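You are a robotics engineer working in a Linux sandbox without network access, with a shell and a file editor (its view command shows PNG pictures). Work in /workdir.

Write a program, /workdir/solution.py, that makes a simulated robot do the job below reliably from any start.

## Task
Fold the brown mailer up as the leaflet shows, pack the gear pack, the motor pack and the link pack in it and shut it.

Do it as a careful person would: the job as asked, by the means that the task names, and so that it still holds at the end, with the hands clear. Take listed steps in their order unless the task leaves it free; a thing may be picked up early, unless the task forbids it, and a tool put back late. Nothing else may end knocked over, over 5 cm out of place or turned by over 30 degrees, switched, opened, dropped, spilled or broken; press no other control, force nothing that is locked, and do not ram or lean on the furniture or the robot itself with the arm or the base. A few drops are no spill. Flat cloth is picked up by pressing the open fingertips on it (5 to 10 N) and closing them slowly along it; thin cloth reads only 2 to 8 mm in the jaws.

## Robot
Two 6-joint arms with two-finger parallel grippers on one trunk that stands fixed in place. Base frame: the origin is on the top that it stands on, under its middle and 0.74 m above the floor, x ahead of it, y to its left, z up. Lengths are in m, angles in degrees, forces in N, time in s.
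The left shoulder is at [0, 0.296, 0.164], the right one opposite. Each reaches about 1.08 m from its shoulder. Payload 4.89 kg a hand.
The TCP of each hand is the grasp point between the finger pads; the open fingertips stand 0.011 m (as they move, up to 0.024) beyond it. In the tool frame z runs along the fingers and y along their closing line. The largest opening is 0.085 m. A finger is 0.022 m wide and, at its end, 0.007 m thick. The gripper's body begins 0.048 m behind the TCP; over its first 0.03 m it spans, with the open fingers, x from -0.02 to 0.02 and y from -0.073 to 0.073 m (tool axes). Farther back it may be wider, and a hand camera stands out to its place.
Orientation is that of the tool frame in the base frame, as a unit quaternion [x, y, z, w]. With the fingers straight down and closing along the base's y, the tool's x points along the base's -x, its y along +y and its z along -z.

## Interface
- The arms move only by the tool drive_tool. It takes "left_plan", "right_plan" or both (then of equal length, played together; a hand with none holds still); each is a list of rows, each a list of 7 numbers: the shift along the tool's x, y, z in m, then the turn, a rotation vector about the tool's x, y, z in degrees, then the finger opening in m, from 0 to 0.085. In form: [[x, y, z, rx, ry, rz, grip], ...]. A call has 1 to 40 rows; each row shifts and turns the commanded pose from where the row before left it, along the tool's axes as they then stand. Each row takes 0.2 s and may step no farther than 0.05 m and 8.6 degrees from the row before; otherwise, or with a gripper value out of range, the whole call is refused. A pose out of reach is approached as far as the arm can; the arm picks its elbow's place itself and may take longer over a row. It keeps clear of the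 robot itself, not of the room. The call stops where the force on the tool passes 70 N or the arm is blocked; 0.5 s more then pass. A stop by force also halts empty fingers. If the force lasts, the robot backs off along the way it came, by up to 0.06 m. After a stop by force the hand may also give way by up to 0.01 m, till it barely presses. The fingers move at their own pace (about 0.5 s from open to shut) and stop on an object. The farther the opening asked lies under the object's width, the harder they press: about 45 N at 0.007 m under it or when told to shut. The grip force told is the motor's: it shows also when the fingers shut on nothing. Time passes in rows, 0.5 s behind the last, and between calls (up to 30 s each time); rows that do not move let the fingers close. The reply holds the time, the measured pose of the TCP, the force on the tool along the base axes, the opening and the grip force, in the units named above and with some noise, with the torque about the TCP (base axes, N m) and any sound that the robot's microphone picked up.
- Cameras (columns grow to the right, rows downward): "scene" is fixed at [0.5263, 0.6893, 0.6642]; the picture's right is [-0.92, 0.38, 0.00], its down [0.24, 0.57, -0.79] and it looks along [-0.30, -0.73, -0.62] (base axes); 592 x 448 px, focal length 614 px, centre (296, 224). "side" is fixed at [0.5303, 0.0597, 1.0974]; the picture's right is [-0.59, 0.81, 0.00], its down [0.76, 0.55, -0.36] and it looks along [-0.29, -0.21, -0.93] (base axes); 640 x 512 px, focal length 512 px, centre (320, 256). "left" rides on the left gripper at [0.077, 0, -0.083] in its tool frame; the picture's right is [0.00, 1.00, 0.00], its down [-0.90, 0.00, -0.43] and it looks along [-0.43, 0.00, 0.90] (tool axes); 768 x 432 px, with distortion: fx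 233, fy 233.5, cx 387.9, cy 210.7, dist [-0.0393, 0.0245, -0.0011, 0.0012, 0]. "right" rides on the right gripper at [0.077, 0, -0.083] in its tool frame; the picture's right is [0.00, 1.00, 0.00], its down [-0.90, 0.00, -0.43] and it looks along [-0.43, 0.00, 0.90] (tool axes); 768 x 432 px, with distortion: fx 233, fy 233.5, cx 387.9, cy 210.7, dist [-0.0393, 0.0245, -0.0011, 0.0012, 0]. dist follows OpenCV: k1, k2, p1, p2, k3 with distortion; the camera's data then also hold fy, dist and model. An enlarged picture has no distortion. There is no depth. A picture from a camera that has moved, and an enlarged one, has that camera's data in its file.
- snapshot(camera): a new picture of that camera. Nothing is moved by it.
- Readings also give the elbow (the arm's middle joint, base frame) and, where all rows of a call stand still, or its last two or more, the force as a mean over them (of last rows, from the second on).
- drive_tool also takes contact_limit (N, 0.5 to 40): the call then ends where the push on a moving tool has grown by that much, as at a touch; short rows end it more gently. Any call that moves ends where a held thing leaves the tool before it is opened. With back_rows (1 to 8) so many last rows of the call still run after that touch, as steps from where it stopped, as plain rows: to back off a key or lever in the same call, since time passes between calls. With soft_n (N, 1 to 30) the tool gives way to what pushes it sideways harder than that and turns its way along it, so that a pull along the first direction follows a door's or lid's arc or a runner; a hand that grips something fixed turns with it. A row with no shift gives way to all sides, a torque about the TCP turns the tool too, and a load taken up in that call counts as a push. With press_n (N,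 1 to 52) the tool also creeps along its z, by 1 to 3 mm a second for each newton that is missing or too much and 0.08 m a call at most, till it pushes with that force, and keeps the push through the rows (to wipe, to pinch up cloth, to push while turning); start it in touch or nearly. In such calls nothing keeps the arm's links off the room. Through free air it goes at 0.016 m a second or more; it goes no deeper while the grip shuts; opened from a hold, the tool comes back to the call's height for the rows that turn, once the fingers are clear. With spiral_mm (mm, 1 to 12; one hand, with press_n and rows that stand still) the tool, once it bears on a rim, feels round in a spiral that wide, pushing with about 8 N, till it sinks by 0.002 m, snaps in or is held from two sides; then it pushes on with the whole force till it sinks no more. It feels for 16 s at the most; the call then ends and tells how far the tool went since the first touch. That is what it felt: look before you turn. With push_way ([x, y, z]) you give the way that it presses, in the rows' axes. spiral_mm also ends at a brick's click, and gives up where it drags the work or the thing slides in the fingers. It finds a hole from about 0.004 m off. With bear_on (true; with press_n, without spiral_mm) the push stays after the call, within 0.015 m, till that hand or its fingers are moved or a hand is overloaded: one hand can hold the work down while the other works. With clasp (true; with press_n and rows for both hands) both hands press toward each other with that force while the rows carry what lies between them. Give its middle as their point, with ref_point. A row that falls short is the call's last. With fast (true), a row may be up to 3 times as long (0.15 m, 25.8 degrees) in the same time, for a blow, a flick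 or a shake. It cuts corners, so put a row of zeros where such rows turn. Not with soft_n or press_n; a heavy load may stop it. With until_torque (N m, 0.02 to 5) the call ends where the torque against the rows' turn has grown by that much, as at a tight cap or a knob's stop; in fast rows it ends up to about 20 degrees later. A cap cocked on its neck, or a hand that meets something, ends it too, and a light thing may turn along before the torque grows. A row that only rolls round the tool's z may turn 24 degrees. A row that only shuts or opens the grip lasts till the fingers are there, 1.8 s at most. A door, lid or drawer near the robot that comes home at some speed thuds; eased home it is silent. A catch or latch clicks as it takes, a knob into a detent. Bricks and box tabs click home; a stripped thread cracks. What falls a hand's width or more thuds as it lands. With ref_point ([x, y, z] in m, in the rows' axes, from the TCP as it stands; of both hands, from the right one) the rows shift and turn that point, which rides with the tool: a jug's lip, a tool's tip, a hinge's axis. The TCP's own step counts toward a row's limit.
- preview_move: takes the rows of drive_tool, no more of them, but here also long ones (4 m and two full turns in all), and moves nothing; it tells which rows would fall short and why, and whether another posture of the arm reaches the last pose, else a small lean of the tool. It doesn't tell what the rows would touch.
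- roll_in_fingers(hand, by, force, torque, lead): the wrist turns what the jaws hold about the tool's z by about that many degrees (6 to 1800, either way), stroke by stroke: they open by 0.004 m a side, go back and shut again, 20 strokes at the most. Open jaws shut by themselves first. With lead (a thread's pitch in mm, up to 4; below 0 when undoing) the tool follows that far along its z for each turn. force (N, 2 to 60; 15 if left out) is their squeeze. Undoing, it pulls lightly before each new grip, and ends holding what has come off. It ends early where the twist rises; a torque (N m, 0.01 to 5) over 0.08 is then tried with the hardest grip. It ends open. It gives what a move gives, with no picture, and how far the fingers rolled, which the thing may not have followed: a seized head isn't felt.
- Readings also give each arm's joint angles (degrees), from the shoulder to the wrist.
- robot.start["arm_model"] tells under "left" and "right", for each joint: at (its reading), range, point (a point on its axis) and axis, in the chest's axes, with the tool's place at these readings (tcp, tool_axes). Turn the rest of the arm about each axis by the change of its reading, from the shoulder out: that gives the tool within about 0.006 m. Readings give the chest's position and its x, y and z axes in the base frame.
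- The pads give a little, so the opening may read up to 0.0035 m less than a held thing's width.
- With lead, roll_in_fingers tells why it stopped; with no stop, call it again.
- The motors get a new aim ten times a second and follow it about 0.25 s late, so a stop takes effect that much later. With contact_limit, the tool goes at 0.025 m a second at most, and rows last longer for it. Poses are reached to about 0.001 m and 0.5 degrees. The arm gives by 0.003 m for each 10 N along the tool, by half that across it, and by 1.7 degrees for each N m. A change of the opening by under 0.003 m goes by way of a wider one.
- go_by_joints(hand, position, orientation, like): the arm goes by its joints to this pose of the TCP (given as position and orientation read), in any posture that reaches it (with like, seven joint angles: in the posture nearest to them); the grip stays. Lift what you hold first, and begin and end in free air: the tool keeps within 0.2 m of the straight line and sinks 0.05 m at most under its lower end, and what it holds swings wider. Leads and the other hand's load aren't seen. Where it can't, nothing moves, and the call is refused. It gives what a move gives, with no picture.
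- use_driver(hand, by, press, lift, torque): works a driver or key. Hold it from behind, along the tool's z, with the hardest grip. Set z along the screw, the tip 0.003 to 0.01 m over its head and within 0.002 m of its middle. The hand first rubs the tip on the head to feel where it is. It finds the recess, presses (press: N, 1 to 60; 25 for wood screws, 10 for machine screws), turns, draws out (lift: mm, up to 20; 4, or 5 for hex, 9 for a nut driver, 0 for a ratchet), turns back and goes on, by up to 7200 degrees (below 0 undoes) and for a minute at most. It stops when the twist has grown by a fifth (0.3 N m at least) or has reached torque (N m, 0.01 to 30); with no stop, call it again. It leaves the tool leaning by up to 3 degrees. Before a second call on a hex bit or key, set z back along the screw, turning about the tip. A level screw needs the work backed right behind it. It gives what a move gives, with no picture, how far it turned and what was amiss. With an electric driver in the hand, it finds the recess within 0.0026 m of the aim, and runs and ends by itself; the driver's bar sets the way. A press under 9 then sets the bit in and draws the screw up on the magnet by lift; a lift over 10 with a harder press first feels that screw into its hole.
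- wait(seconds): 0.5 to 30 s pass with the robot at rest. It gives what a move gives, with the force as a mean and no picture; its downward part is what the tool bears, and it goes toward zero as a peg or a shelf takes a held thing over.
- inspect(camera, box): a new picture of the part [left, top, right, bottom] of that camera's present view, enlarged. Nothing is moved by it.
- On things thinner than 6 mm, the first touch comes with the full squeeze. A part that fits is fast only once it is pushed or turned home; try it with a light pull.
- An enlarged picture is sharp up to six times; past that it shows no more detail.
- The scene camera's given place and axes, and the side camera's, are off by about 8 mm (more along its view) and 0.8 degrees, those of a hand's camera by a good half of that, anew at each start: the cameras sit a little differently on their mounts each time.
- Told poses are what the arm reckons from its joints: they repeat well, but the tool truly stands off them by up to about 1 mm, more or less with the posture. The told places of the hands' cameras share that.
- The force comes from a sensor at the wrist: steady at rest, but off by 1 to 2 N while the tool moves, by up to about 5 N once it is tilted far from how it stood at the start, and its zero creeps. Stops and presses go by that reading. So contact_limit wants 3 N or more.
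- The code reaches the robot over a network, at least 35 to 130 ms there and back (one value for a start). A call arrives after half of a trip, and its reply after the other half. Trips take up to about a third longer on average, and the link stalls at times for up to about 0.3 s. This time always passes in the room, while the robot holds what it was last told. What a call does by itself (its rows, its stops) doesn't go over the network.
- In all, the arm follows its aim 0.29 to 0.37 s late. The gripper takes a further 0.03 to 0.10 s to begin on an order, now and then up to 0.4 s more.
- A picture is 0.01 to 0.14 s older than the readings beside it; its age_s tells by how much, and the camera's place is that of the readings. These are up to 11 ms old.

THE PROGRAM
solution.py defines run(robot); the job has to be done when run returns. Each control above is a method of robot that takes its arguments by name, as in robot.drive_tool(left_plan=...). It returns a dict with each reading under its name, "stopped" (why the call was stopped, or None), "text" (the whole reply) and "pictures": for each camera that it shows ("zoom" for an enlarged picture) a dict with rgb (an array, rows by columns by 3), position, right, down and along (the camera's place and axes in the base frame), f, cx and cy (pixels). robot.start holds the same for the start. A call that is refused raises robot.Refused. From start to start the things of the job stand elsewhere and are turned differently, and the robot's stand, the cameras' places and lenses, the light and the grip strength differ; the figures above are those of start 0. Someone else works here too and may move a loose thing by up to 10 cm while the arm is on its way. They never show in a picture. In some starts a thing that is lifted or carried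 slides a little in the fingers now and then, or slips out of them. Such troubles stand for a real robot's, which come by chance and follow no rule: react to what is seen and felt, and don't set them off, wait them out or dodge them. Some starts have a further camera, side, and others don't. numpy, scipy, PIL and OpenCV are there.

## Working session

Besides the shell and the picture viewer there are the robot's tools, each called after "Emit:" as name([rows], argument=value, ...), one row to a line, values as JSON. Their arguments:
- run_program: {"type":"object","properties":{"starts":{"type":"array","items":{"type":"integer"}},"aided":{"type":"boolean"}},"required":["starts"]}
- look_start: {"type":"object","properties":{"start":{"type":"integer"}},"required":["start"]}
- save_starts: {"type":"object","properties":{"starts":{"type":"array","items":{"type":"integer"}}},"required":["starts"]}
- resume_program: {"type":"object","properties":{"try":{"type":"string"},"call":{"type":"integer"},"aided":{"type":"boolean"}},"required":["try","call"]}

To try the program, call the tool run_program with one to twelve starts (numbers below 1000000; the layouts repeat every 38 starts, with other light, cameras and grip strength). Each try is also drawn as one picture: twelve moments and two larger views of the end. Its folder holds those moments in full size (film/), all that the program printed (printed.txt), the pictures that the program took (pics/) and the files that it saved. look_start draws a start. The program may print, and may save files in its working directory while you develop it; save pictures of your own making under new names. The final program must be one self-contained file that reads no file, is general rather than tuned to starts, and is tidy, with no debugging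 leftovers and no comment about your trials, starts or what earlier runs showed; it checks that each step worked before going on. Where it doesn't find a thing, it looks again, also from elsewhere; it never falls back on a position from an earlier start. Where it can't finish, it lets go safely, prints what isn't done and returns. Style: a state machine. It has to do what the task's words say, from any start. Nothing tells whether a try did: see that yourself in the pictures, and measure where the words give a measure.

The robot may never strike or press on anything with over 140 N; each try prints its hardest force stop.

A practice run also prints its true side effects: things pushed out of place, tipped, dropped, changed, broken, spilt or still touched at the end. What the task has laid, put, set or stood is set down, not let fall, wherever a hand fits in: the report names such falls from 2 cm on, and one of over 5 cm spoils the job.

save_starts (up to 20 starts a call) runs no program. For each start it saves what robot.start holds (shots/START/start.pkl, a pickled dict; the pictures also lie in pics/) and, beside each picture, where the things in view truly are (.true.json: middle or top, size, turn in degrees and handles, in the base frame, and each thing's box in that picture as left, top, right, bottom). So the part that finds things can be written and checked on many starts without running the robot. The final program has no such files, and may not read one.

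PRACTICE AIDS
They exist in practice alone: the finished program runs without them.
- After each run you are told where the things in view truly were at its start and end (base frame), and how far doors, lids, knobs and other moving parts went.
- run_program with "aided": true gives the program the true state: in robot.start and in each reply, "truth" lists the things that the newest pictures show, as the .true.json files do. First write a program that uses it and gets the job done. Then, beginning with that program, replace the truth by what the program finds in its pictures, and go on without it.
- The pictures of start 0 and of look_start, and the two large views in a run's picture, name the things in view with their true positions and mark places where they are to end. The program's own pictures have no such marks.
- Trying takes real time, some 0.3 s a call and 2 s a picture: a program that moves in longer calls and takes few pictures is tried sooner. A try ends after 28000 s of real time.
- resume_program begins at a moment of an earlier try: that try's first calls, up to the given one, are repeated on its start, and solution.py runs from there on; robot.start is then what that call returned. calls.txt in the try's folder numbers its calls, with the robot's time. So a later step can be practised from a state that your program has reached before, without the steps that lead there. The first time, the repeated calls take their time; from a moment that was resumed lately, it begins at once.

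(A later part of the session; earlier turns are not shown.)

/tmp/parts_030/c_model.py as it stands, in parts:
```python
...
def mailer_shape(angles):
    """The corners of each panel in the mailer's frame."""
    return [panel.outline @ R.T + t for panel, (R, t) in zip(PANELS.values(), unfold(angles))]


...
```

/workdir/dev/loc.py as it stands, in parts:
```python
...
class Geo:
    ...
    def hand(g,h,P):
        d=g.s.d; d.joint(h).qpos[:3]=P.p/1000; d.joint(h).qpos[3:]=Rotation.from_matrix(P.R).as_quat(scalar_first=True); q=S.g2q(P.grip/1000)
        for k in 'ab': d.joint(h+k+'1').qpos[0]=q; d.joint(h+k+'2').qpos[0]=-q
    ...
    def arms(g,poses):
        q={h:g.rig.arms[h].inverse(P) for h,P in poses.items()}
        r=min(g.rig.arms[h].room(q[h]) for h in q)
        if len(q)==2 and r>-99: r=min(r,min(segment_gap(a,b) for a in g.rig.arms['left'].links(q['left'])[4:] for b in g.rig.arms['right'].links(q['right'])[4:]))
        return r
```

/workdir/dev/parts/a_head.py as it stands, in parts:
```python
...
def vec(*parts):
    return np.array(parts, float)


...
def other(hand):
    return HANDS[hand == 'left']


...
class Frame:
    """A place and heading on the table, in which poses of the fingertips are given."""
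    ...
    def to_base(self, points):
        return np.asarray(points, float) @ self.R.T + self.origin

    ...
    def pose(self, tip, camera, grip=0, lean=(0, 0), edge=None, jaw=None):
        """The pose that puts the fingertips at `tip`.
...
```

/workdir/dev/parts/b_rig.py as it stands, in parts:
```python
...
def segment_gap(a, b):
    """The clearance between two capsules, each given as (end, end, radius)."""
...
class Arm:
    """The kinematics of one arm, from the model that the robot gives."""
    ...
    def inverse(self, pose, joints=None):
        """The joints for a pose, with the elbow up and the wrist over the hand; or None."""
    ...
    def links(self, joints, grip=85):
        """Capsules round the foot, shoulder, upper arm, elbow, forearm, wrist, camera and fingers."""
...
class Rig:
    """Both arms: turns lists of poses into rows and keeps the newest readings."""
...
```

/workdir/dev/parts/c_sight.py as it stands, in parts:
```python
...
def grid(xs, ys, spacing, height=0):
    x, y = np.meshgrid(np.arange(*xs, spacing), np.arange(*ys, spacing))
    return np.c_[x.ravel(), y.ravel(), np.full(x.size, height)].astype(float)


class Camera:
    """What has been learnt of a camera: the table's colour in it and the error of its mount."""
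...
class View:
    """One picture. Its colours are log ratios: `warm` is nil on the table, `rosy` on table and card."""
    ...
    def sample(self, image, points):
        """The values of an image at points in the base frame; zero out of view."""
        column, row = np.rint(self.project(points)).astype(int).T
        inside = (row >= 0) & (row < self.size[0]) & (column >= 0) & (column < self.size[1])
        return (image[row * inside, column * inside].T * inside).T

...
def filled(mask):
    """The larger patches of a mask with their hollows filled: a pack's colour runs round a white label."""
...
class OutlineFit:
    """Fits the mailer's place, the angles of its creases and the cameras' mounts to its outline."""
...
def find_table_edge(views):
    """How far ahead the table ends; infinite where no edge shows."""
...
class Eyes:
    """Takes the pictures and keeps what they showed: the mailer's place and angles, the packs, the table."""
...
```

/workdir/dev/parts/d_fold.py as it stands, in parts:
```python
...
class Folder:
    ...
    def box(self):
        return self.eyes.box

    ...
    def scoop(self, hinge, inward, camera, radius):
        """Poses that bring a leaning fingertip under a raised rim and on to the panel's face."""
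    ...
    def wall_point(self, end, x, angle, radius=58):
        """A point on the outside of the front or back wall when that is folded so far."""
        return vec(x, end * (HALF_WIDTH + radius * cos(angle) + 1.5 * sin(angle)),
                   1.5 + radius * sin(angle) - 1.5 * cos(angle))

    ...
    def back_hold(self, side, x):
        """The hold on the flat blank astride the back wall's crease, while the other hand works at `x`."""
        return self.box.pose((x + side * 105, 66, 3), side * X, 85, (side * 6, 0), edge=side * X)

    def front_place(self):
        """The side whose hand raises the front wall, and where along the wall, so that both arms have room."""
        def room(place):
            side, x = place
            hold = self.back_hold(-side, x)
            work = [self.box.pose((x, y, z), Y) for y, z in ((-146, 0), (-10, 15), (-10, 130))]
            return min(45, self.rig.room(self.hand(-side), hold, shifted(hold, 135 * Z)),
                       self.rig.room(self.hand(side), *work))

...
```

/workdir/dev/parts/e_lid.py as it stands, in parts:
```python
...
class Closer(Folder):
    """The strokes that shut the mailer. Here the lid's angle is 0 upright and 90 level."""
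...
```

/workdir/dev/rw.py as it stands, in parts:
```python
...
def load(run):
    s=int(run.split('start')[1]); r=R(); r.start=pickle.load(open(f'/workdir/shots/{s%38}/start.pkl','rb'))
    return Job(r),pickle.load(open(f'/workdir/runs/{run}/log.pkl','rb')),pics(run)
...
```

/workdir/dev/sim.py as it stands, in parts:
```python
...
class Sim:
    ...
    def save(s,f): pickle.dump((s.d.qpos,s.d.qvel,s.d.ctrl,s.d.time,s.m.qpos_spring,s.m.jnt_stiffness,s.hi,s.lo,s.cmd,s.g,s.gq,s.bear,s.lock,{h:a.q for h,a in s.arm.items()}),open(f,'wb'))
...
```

```bash
cd /workdir && cat > /tmp/t16.py <<'E'
import sys,json; sys.path.insert(0,'dev')
from loc import *
from PIL import Image
def pic(p):
    j=json.load(open(p[:-4]+'.json')); j['rgb']=np.array(Image.open(p).convert('RGB')); return j
cams=defaultdict(Camera); views=[]
fs=sorted(glob.glob('runs/024_start16/pics/0[01][1-9]_*.png')+glob.glob('runs/024_start16/pics/010_*.png'))
print(json.load(open(fs[0][:-4]+'.json')).keys())
for f in fs: views.append(View(pic(f),cams[f[-8:-4]]))
print('edge',find_table_edge(views))
xs=np.arange(300,580,2); cells = grid((300, 580), (-480, 480), 2); steps=[]
for view in views:
    clear = view.sample(~view.hidden & (np.abs(view.warm) < 0.25), cells).reshape(-1, len(xs))
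    warm = view.sample(view.warm, cells).reshape(-1, len(xs))
    steps.append(np.ma.array(warm[:, 6:] - warm[:, :-6], mask=~(clear[:, 6:] & clear[:, :-6])))
step = np.convolve(np.ma.median(np.ma.vstack(steps), axis=0).filled(0), np.ones(5) / 5, 'same'); print(step.max(),xs[np.argmax(step)+3])
G=grid((-150,850),(-750,750),2.5); T=[]
for f in [fs[0],fs[1],'runs/024_start16/pics/000_side.png']:
    P=pic(f); v=View(P,Camera()); im=np.ascontiguousarray(v.sample(P['rgb'],G).reshape(600,400,3)[::-1])
    for x in range(-100,850,100): cv2.line(im,(int((x+150)/2.5),0),(int((x+150)/2.5),8),(255,0,0)); cv2.putText(im,str(x//100),(int((x+150)/2.5)-4,20),0,.35,(255,0,0))
    for y in range(-700,750,100): cv2.putText(im,'-'+str(y//100),(0,int((750-y)/2.5)+3),0,.35,(255,0,0))
    T.append(im)
Image.fromarray(np.hstack(T)).save('/tmp/t.png')
E
python3 /tmp/t16.py
```

```text
dict_keys(['position', 'right', 'down', 'along', 'f', 'cx', 'cy', 'fy', 'dist', 'model', 'age_s'])
edge inf
0.004201555252075196 478
```

View /tmp/t.png

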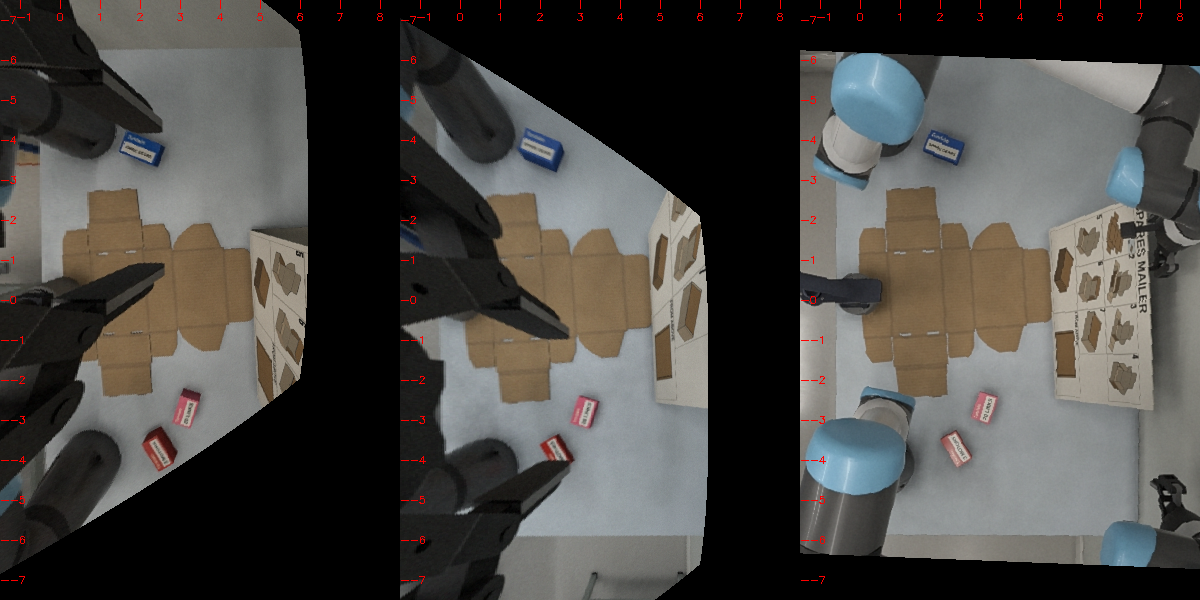

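```bash
cd /workdir && cp -r dev/parts dev/parts_040 && cat > /tmp/g16.py <<'E'
import sys; sys.path.insert(0,'dev')
from loc import *
s=Sim(16,edge=.7); rig=Rig(s); eyes=Eyes(rig); F=Closer(rig,eyes)
def leaf(p,r=0):
    # clearance to the conservative leaflet (|y|<270)
    d=((478+0.52*min(p[2],265))-p[0])*0.887; return max(d,abs(p[1])-270,p[2]-265)-r
def hand_leaf(h,P):
    q=rig.arms[h].inverse(P)
    if q is None: return -99
    return min(leaf(a+(b-a)*t,r) for a,b,r in rig.arms[h].links(q,P.grip)[4:] for t in(0,.5,1))
def both(a,b):
    A=rig.arms['left'];B=rig.arms['right'];qa,qb=A.inverse(a),B.inverse(b)
    if qa is None or qb is None: return -99
    return min(segment_gap(u,v) for u in A.links(qa)[4:8] for v in B.links(qb)[4:8])
def ev(x,y,yaw):
    eyes.box=box=Frame(x,y,yaw); o={}
    pts=np.vstack([box.to_base(p) for p in mailer_shape({})])
    o['leaf']=min(leaf(p) for p in pts)+15; o['foot']=min(np.hypot(*(box.to_base(OutlineFit.POINT)[:,:2]-(60,420)).T))-74
    side,xx=F.front_place(); hold=F.back_hold(-side,xx); h=F.hand(side)
    work=[box.pose((xx,yy,z),Y) for yy,z in((-146,0),(-164,40),(-10,15),(-10,130))]+F.scoop(vec(xx,-66.5,0),Y,Y,73)+[box.pose(F.wall_point(-1,xx,70,55),Y,0,(0,-38),edge=Y)]
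    o['fw']=min(rig.room(h,*work),rig.room(other(h),hold))
    o['fwm']=min(np.hypot(*box.to_base([(a,-139,0) for a in range(-167,168,10)])[:,:2].T))-50+15
    o['fw2']=both(*([work[2],hold] if h=='left' else [hold,work[2]]))
    o['pinch']=rig.room('right',box.pose((78,-66.5,48),X,36,(8,0)))
    hf=box.pose((48,-39,3),-Y,60); o['hf']=rig.room('right',hf)
    def under(y,z,tilt): return box.pose((-35,y,z),-X,0,(0,tilt),edge=-Y)
    U=[under(350,12,45),under(260,150,88),under(200,100,88),under(160,75,86),under(122,60,80),under(88,56,78),under(10,20,42)]
    o['bw']=rig.room('left',*U); o['bwl']=min(hand_leaf('left',P) for P in U)
    o['tuck']=min(rig.room('left',box.pose((0,342,0),Y)),rig.room('right',box.pose((0,226,3),-Y,60,(0,-11),edge=-Y)))
    return min(o.values()),(x,y,yaw),(side,xx),{k:round(v) for k,v in o.items()},[round(rig.room('left',P)) for P in U]
R=[ev(x,y,yaw) for x in(150,180,210) for y in(40,80,120,160) for yaw in(-65,-55,-45,-35)]
for r in sorted(R,key=lambda r:-r[0])[:10]: print(*r[1:])
print(*ev(180,100,-45)[1:])
E
python3 /tmp/g16.py
```

```text
(210, 120, -35) (1, 75) {'leaf': 15, 'foot': 33, 'fw': 15, 'fwm': 45, 'fw2': 49, 'pinch': 77, 'hf': 78, 'bw': 27, 'bwl': 100, 'tuck': 48} [75, 73, 66, 50, 59, 57, 27]
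(180, 120, -35) (1, 75) {'leaf': 42, 'foot': 38, 'fw': 11, 'fwm': 28, 'fw2': 49, 'pinch': 77, 'hf': 56, 'bw': 13, 'bwl': 119, 'tuck': 40} [76, 74, 52, 50, 47, 40, 13]
(180, 80, -45) (1, 75) {'leaf': 18, 'foot': 45, 'fw': 6, 'fwm': 10, 'fw2': 49, 'pinch': 70, 'hf': 44, 'bw': 35, 'bwl': 56, 'tuck': 57} [75, 72, 66, 50, 59, 64, 35]
(210, 120, -45) (1, 75) {'leaf': 3, 'foot': 4, 'fw': 16, 'fwm': 59, 'fw2': 49, 'pinch': 77, 'hf': 64, 'bw': 38, 'bwl': 68, 'tuck': 63} [75, 73, 66, 50, 59, 64, 38]
(210, 80, -45) (1, 75) {'leaf': -4, 'foot': 43, 'fw': 6, 'fwm': 31, 'fw2': 49, 'pinch': 74, 'hf': 71, 'bw': 42, 'bwl': 47, 'tuck': 65} [74, 72, 66, 50, 59, 64, 42]
(180, 80, -55) (1, 75) {'leaf': -4, 'foot': 23, 'fw': -4, 'fwm': 19, 'fw2': 49, 'pinch': 50, 'hf': 24, 'bw': 46, 'bwl': 10, 'tuck': 72} [75, 72, 66, 50, 59, 64, 46]
(180, 120, -45) (1, 75) {'leaf': 25, 'foot': 5, 'fw': -6, 'fwm': 38, 'fw2': 49, 'pinch': 62, 'hf': 36, 'bw': 30, 'bwl': 79, 'tuck': 54} [76, 74, 66, 50, 59, 64, 30]
(210, 40, -45) (1, 27) {'leaf': -8, 'foot': 83, 'fw': 0, 'fwm': 3, 'fw2': 49, 'pinch': 64, 'hf': 72, 'bw': 47, 'bwl': 25, 'tuck': 69} [73, 70, 66, 50, 59, 64, 47]
(150, 120, -35) (1, 75) {'leaf': 68, 'foot': 12, 'fw': -1, 'fwm': 10, 'fw2': 49, 'pinch': 55, 'hf': 28, 'bw': -8, 'bwl': 133, 'tuck': 31} [75, 45, 20, 22, 17, 11, -8]
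(180, 40, -55) (1, 75) {'leaf': -4, 'foot': 63, 'fw': -2, 'fwm': -3, 'fw2': 49, 'pinch': 56, 'hf': 42, 'bw': 50, 'bwl': -8, 'tuck': 77} [74, 71, 66, 50, 59, 64, 52]
(180, 100, -45) (1, 75) {'leaf': 18, 'foot': 25, 'fw': 8, 'fwm': 24, 'fw2': 49, 'pinch': 65, 'hf': 38, 'bw': 32, 'bwl': 74, 'tuck': 55} [75, 73, 66, 50, 59, 64, 32]
```

```bash
cd /workdir && sed -i 's/^R=\[ev.*/Arm.BACK=unit((0.2,0,1)); Arm.ELBOW_ROOM=500\nR=[ev(x,y,yaw) for x in(190,210,230,250) for y in(80,110,140,170) for yaw in(-45,-38,-30,-22,-15)]/; s/\[round(rig.room(.left.,P)) for P in U\]/[round(rig.room(h,P)) for P in work],round(rig.room(other(h),hold))/' /tmp/g16.py && python3 /tmp/g16.py
```

```text
(210, 110, -30) (1, 75) {'leaf': 24, 'foot': 51, 'fw': 19, 'fwm': 26, 'fw2': 49, 'pinch': 77, 'hf': 78, 'bw': 22, 'bwl': 118, 'tuck': 41} [32, 33, 26, 26, 23, 28, 19, 20, 27] 24
(190, 110, -30) (1, 75) {'leaf': 42, 'foot': 33, 'fw': 14, 'fwm': 16, 'fw2': 49, 'pinch': 77, 'hf': 77, 'bw': 14, 'bwl': 134, 'tuck': 35} [27, 28, 23, 23, 21, 27, 14, 17, 26] 20
(190, 110, -38) (1, 75) {'leaf': 28, 'foot': 37, 'fw': 13, 'fwm': 30, 'fw2': 49, 'pinch': 77, 'hf': 60, 'bw': 26, 'bwl': 96, 'tuck': 47} [15, 15, 13, 13, 17, 16, 16, 16, 16] 22
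(210, 80, -38) (1, 27) {'leaf': 10, 'foot': 62, 'fw': 15, 'fwm': 18, 'fw2': 49, 'pinch': 77, 'hf': 78, 'bw': 34, 'bwl': 78, 'tuck': 54} [17, 20, 17, 17, 20, 16, 15, 15, 20] 18
(210, 110, -38) (1, 75) {'leaf': 10, 'foot': 32, 'fw': 10, 'fwm': 42, 'fw2': 49, 'pinch': 77, 'hf': 78, 'bw': 31, 'bwl': 81, 'tuck': 53} [10, 10, 10, 10, 10, 10, 10, 10, 10] 26
(230, 140, -30) (1, 75) {'leaf': 10, 'foot': 28, 'fw': 18, 'fwm': 62, 'fw2': 49, 'pinch': 77, 'hf': 78, 'bw': 25, 'bwl': 113, 'tuck': 47} [31, 32, 26, 26, 34, 36, 31, 31, 33] 18
(190, 110, -45) (1, 75) {'leaf': 15, 'foot': 14, 'fw': 8, 'fwm': 38, 'fw2': 49, 'pinch': 73, 'hf': 46, 'bw': 34, 'bwl': 70, 'tuck': 58} [15, 14, 28, 28, 9, 8, 8, 10, 19] 24
(210, 140, -30) (1, 75) {'leaf': 24, 'foot': 34, 'fw': 7, 'fwm': 52, 'fw2': 49, 'pinch': 77, 'hf': 78, 'bw': 12, 'bwl': 130, 'tuck': 41} [27, 27, 22, 22, 32, 30, 29, 29, 28] 7
(190, 80, -38) (1, 45) {'leaf': 28, 'foot': 66, 'fw': 10, 'fwm': 6, 'fw2': 49, 'pinch': 75, 'hf': 68, 'bw': 29, 'bwl': 83, 'tuck': 49} [18, 20, 16, 16, 15, 20, 10, 14, 20] 22
(230, 110, -30) (1, 75) {'leaf': 6, 'foot': 58, 'fw': 21, 'fwm': 36, 'fw2': 49, 'pinch': 77, 'hf': 78, 'bw': 27, 'bwl': 103, 'tuck': 47} [37, 38, 30, 30, 25, 31, 21, 22, 29] 27
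(180, 100, -45) (1, 75) {'leaf': 18, 'foot': 25, 'fw': 8, 'fwm': 24, 'fw2': 49, 'pinch': 65, 'hf': 38, 'bw': 32, 'bwl': 74, 'tuck': 55} [10, 13, 29, 29, 13, 8, 8, 8, 13] 25
```

```bash
cd /workdir && python3 - <<'E'
t=open('/tmp/g16.py').read()
t=t.replace("(60,420)","(60,-420)").replace("box.pose((48,-39,3),-Y,60); o['hf']=rig.room('right',hf)","box.pose((-48,-39,3),-Y,60); o['hf']=rig.room('left',hf)")
t=t.replace("box.pose((-35,y,z),-X,","box.pose((35,y,z),X,").replace("rig.room('left',*U)","rig.room('right',*U)").replace("hand_leaf('left',P)","hand_leaf('right',P)")
t=t.replace("min(rig.room('left',box.pose((0,342,0),Y)),rig.room('right',","min(rig.room('right',box.pose((0,342,0),Y)),rig.room('left',")
t=t.replace("for x in(190,210,230,250) for y in(80,110,140,170) for yaw in(-45,-38,-30,-22,-15)","for x in(190,210,230,250) for y in(-50,-80,-110,-140) for yaw in(-135,-142,-150,-158,-165)")
open('/tmp/g16r.py','w').write(t)
E
python3 /tmp/g16r.py
```

```text
(210, -110, -150) (-1, -75) {'leaf': 24, 'foot': 51, 'fw': 19, 'fwm': 26, 'fw2': 49, 'pinch': 17, 'hf': 78, 'bw': 22, 'bwl': 118, 'tuck': 41} [32, 33, 26, 26, 23, 28, 19, 20, 27] 24
(190, -110, -142) (-1, -75) {'leaf': 28, 'foot': 37, 'fw': 13, 'fwm': 30, 'fw2': 49, 'pinch': 27, 'hf': 60, 'bw': 26, 'bwl': 96, 'tuck': 47} [15, 15, 13, 13, 17, 16, 16, 16, 16] 22
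(190, -110, -150) (-1, -75) {'leaf': 42, 'foot': 33, 'fw': 14, 'fwm': 16, 'fw2': 49, 'pinch': 11, 'hf': 77, 'bw': 14, 'bwl': 134, 'tuck': 35} [27, 28, 23, 23, 21, 27, 14, 17, 26] 20
(210, -110, -142) (-1, -75) {'leaf': 10, 'foot': 32, 'fw': 10, 'fwm': 42, 'fw2': 49, 'pinch': 31, 'hf': 78, 'bw': 31, 'bwl': 81, 'tuck': 53} [10, 10, 10, 10, 10, 10, 10, 10, 10] 25
(230, -140, -150) (-1, -75) {'leaf': 10, 'foot': 28, 'fw': 17, 'fwm': 62, 'fw2': 49, 'pinch': 36, 'hf': 78, 'bw': 25, 'bwl': 113, 'tuck': 47} [31, 32, 26, 26, 34, 36, 31, 31, 33] 17
(190, -110, -135) (-1, -75) {'leaf': 15, 'foot': 14, 'fw': 8, 'fwm': 38, 'fw2': 49, 'pinch': 34, 'hf': 46, 'bw': 34, 'bwl': 70, 'tuck': 58} [15, 14, 28, 28, 9, 8, 8, 10, 19] 24
(210, -140, -150) (-1, -75) {'leaf': 24, 'foot': 34, 'fw': 7, 'fwm': 52, 'fw2': 49, 'pinch': 36, 'hf': 78, 'bw': 12, 'bwl': 130, 'tuck': 41} [27, 27, 22, 22, 32, 30, 29, 29, 28] 7
(230, -110, -150) (-1, -75) {'leaf': 6, 'foot': 58, 'fw': 21, 'fwm': 36, 'fw2': 49, 'pinch': 27, 'hf': 78, 'bw': 27, 'bwl': 103, 'tuck': 47} [37, 38, 30, 30, 25, 30, 21, 22, 29] 27
(190, -80, -135) (-1, -75) {'leaf': 10, 'foot': 44, 'fw': 6, 'fwm': 17, 'fw2': 49, 'pinch': 13, 'hf': 53, 'bw': 37, 'bwl': 56, 'tuck': 60} [29, 30, 24, 24, 11, 22, 6, 10, 21] 32
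(210, -80, -142) (-1, -27) {'leaf': 10, 'foot': 62, 'fw': 15, 'fwm': 18, 'fw2': 49, 'pinch': 5, 'hf': 78, 'bw': 34, 'bwl': 78, 'tuck': 54} [17, 20, 17, 17, 20, 16, 15, 15, 20] 18
(180, 100, -45) (1, 75) {'leaf': 18, 'foot': 274, 'fw': 8, 'fwm': 24, 'fw2': 49, 'pinch': 65, 'hf': 11, 'bw': -100, 'bwl': -99, 'tuck': 31} [10, 13, 29, 29, 13, 8, 8, 8, 13] 25
```

```bash
cd /workdir && python3 - <<'E'
t=open('/tmp/g16.py').read()
t=t[:t.index('def ev')]+'''
Arm.BACK0=Arm.BACK
def why(h,P):
    A=rig.arms[h]; q=A.inverse(P)
    if q is None: return 'none'
    L=A.links(q,P.grip); N='foot sh up elb fore w1 w2 w3 cam f1 f2'.split(); g=[]
    g+=[(segment_gap(L[i],b),N[i]+'-mast') for i in range(4,11) for b in A.MAST]
    g+=[(segment_gap(L[i],L[j]),N[i]+'-'+N[j]) for i in range(5,11) for j in range(3)]+[(segment_gap(L[i],L[4]),N[i]+'-fore') for i in range(7,11)]
    g+=[(min(L[i][0][2],L[i][1][2])-L[i][2],N[i]+'-table') for i in(4,5,6)]
    g+=[(min(a@A.BACK,b@A.BACK)+60-r,'back') for a,b,r in L[4:]]+[(min(L[3][0][0],L[3][1][0])+222,'elbowwall')]
    g+=[(20+2*min(q[j]-A.limits[j,0],A.limits[j,1]-q[j]),f'q{j}') for j in range(6)]
    v,n=min(g); return f'{n}:{v:.0f}'
def ev(x,y,yaw,xx,lean):
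    eyes.box=box=Frame(x,y,yaw); o={}
    pts=np.vstack([box.to_base(p) for p in mailer_shape({})])
    o['leaf']=min(leaf(p) for p in pts)+20; o['foot']=min(np.hypot(*(box.to_base(OutlineFit.POINT)[:,:2]-(60,420)).T))-74+15
    hold=box.pose((xx-105,66,3),-X,85,(-lean,0),edge=-X); h='right'
    work=[box.pose((xx,yy,z),Y) for yy,z in((-146,0),(-164,40),(-10,15),(-10,130))]+F.scoop(vec(xx,-66.5,0),Y,Y,73)+[box.pose(F.wall_point(-1,xx,70,55),Y,0,(0,-38),edge=Y)]
    o['fw']=min(rig.room(h,*work),rig.room(other(h),hold))
    o['fwm']=min(np.hypot(*box.to_base([(a,-139+16*(abs(a)>150),0) for a in range(-167,168,10)])[:,:2].T))-50+20
    return min(o.values()),(x,y,yaw,xx),{k:round(v) for k,v in o.items()},work,hold
print(rig.arms['right'].limits.T)
R=[ev(x,y,yaw,xx,6) for x in(200,215,225) for y in(60,80,100,120) for yaw in(-36,-30,-24,-18) for xx in(75,90)]
for r in sorted(R,key=lambda r:-r[0])[:8]: print(*r[1:3],*[why('right',P) for P in r[3]],'|',why('left',r[4]))
'''
open('/tmp/g16f.py','w').write(t)
E
python3 /tmp/g16f.py
```

```text
[[-170.  -95.   42.  -66. -170. -175.]
 [ 170.  112.  160.  273.  170.  175.]]
(215, 120, -24, 90) {'leaf': 22, 'foot': 44, 'fw': 24, 'fwm': 28} q5:51 q5:53 q5:41 q5:41 q2:28 q2:33 q2:24 q2:24 q2:32 | q2:25
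(215, 120, -30, 75) {'leaf': 24, 'foot': 66, 'fw': 22, 'fwm': 42} q5:31 q5:32 q5:26 q5:26 q2:26 q2:32 q2:23 q2:23 q2:31 | q2:22
(215, 120, -30, 90) {'leaf': 24, 'foot': 66, 'fw': 22, 'fwm': 42} q5:36 q5:37 q5:29 q5:29 q2:25 q2:31 q2:22 q2:22 q2:30 | q2:26
(200, 120, -24, 90) {'leaf': 36, 'foot': 30, 'fw': 22, 'fwm': 22} q5:48 q5:50 q5:38 q5:38 q2:26 q2:31 q2:22 q2:22 q2:30 | q2:22
(215, 120, -24, 75) {'leaf': 22, 'foot': 44, 'fw': 21, 'fwm': 28} q5:47 q5:49 q5:38 q5:38 q2:28 q2:33 q2:24 q2:24 q2:32 | w2-up:21
(200, 120, -30, 90) {'leaf': 38, 'foot': 52, 'fw': 20, 'fwm': 35} q5:32 q5:34 q5:27 q5:27 q2:24 q2:29 q2:20 q2:21 q2:28 | q2:24
(200, 120, -30, 75) {'leaf': 38, 'foot': 52, 'fw': 17, 'fwm': 35} q5:28 q5:29 q5:23 q5:23 q2:25 q2:31 q2:22 q2:22 q2:30 | w2-up:17
(215, 120, -18, 75) {'leaf': 19, 'foot': 21, 'fw': 19, 'fwm': 16} q5:62 q5:65 q5:49 q5:49 q2:31 q2:36 q2:27 q2:27 q2:35 | w2-up:19
```

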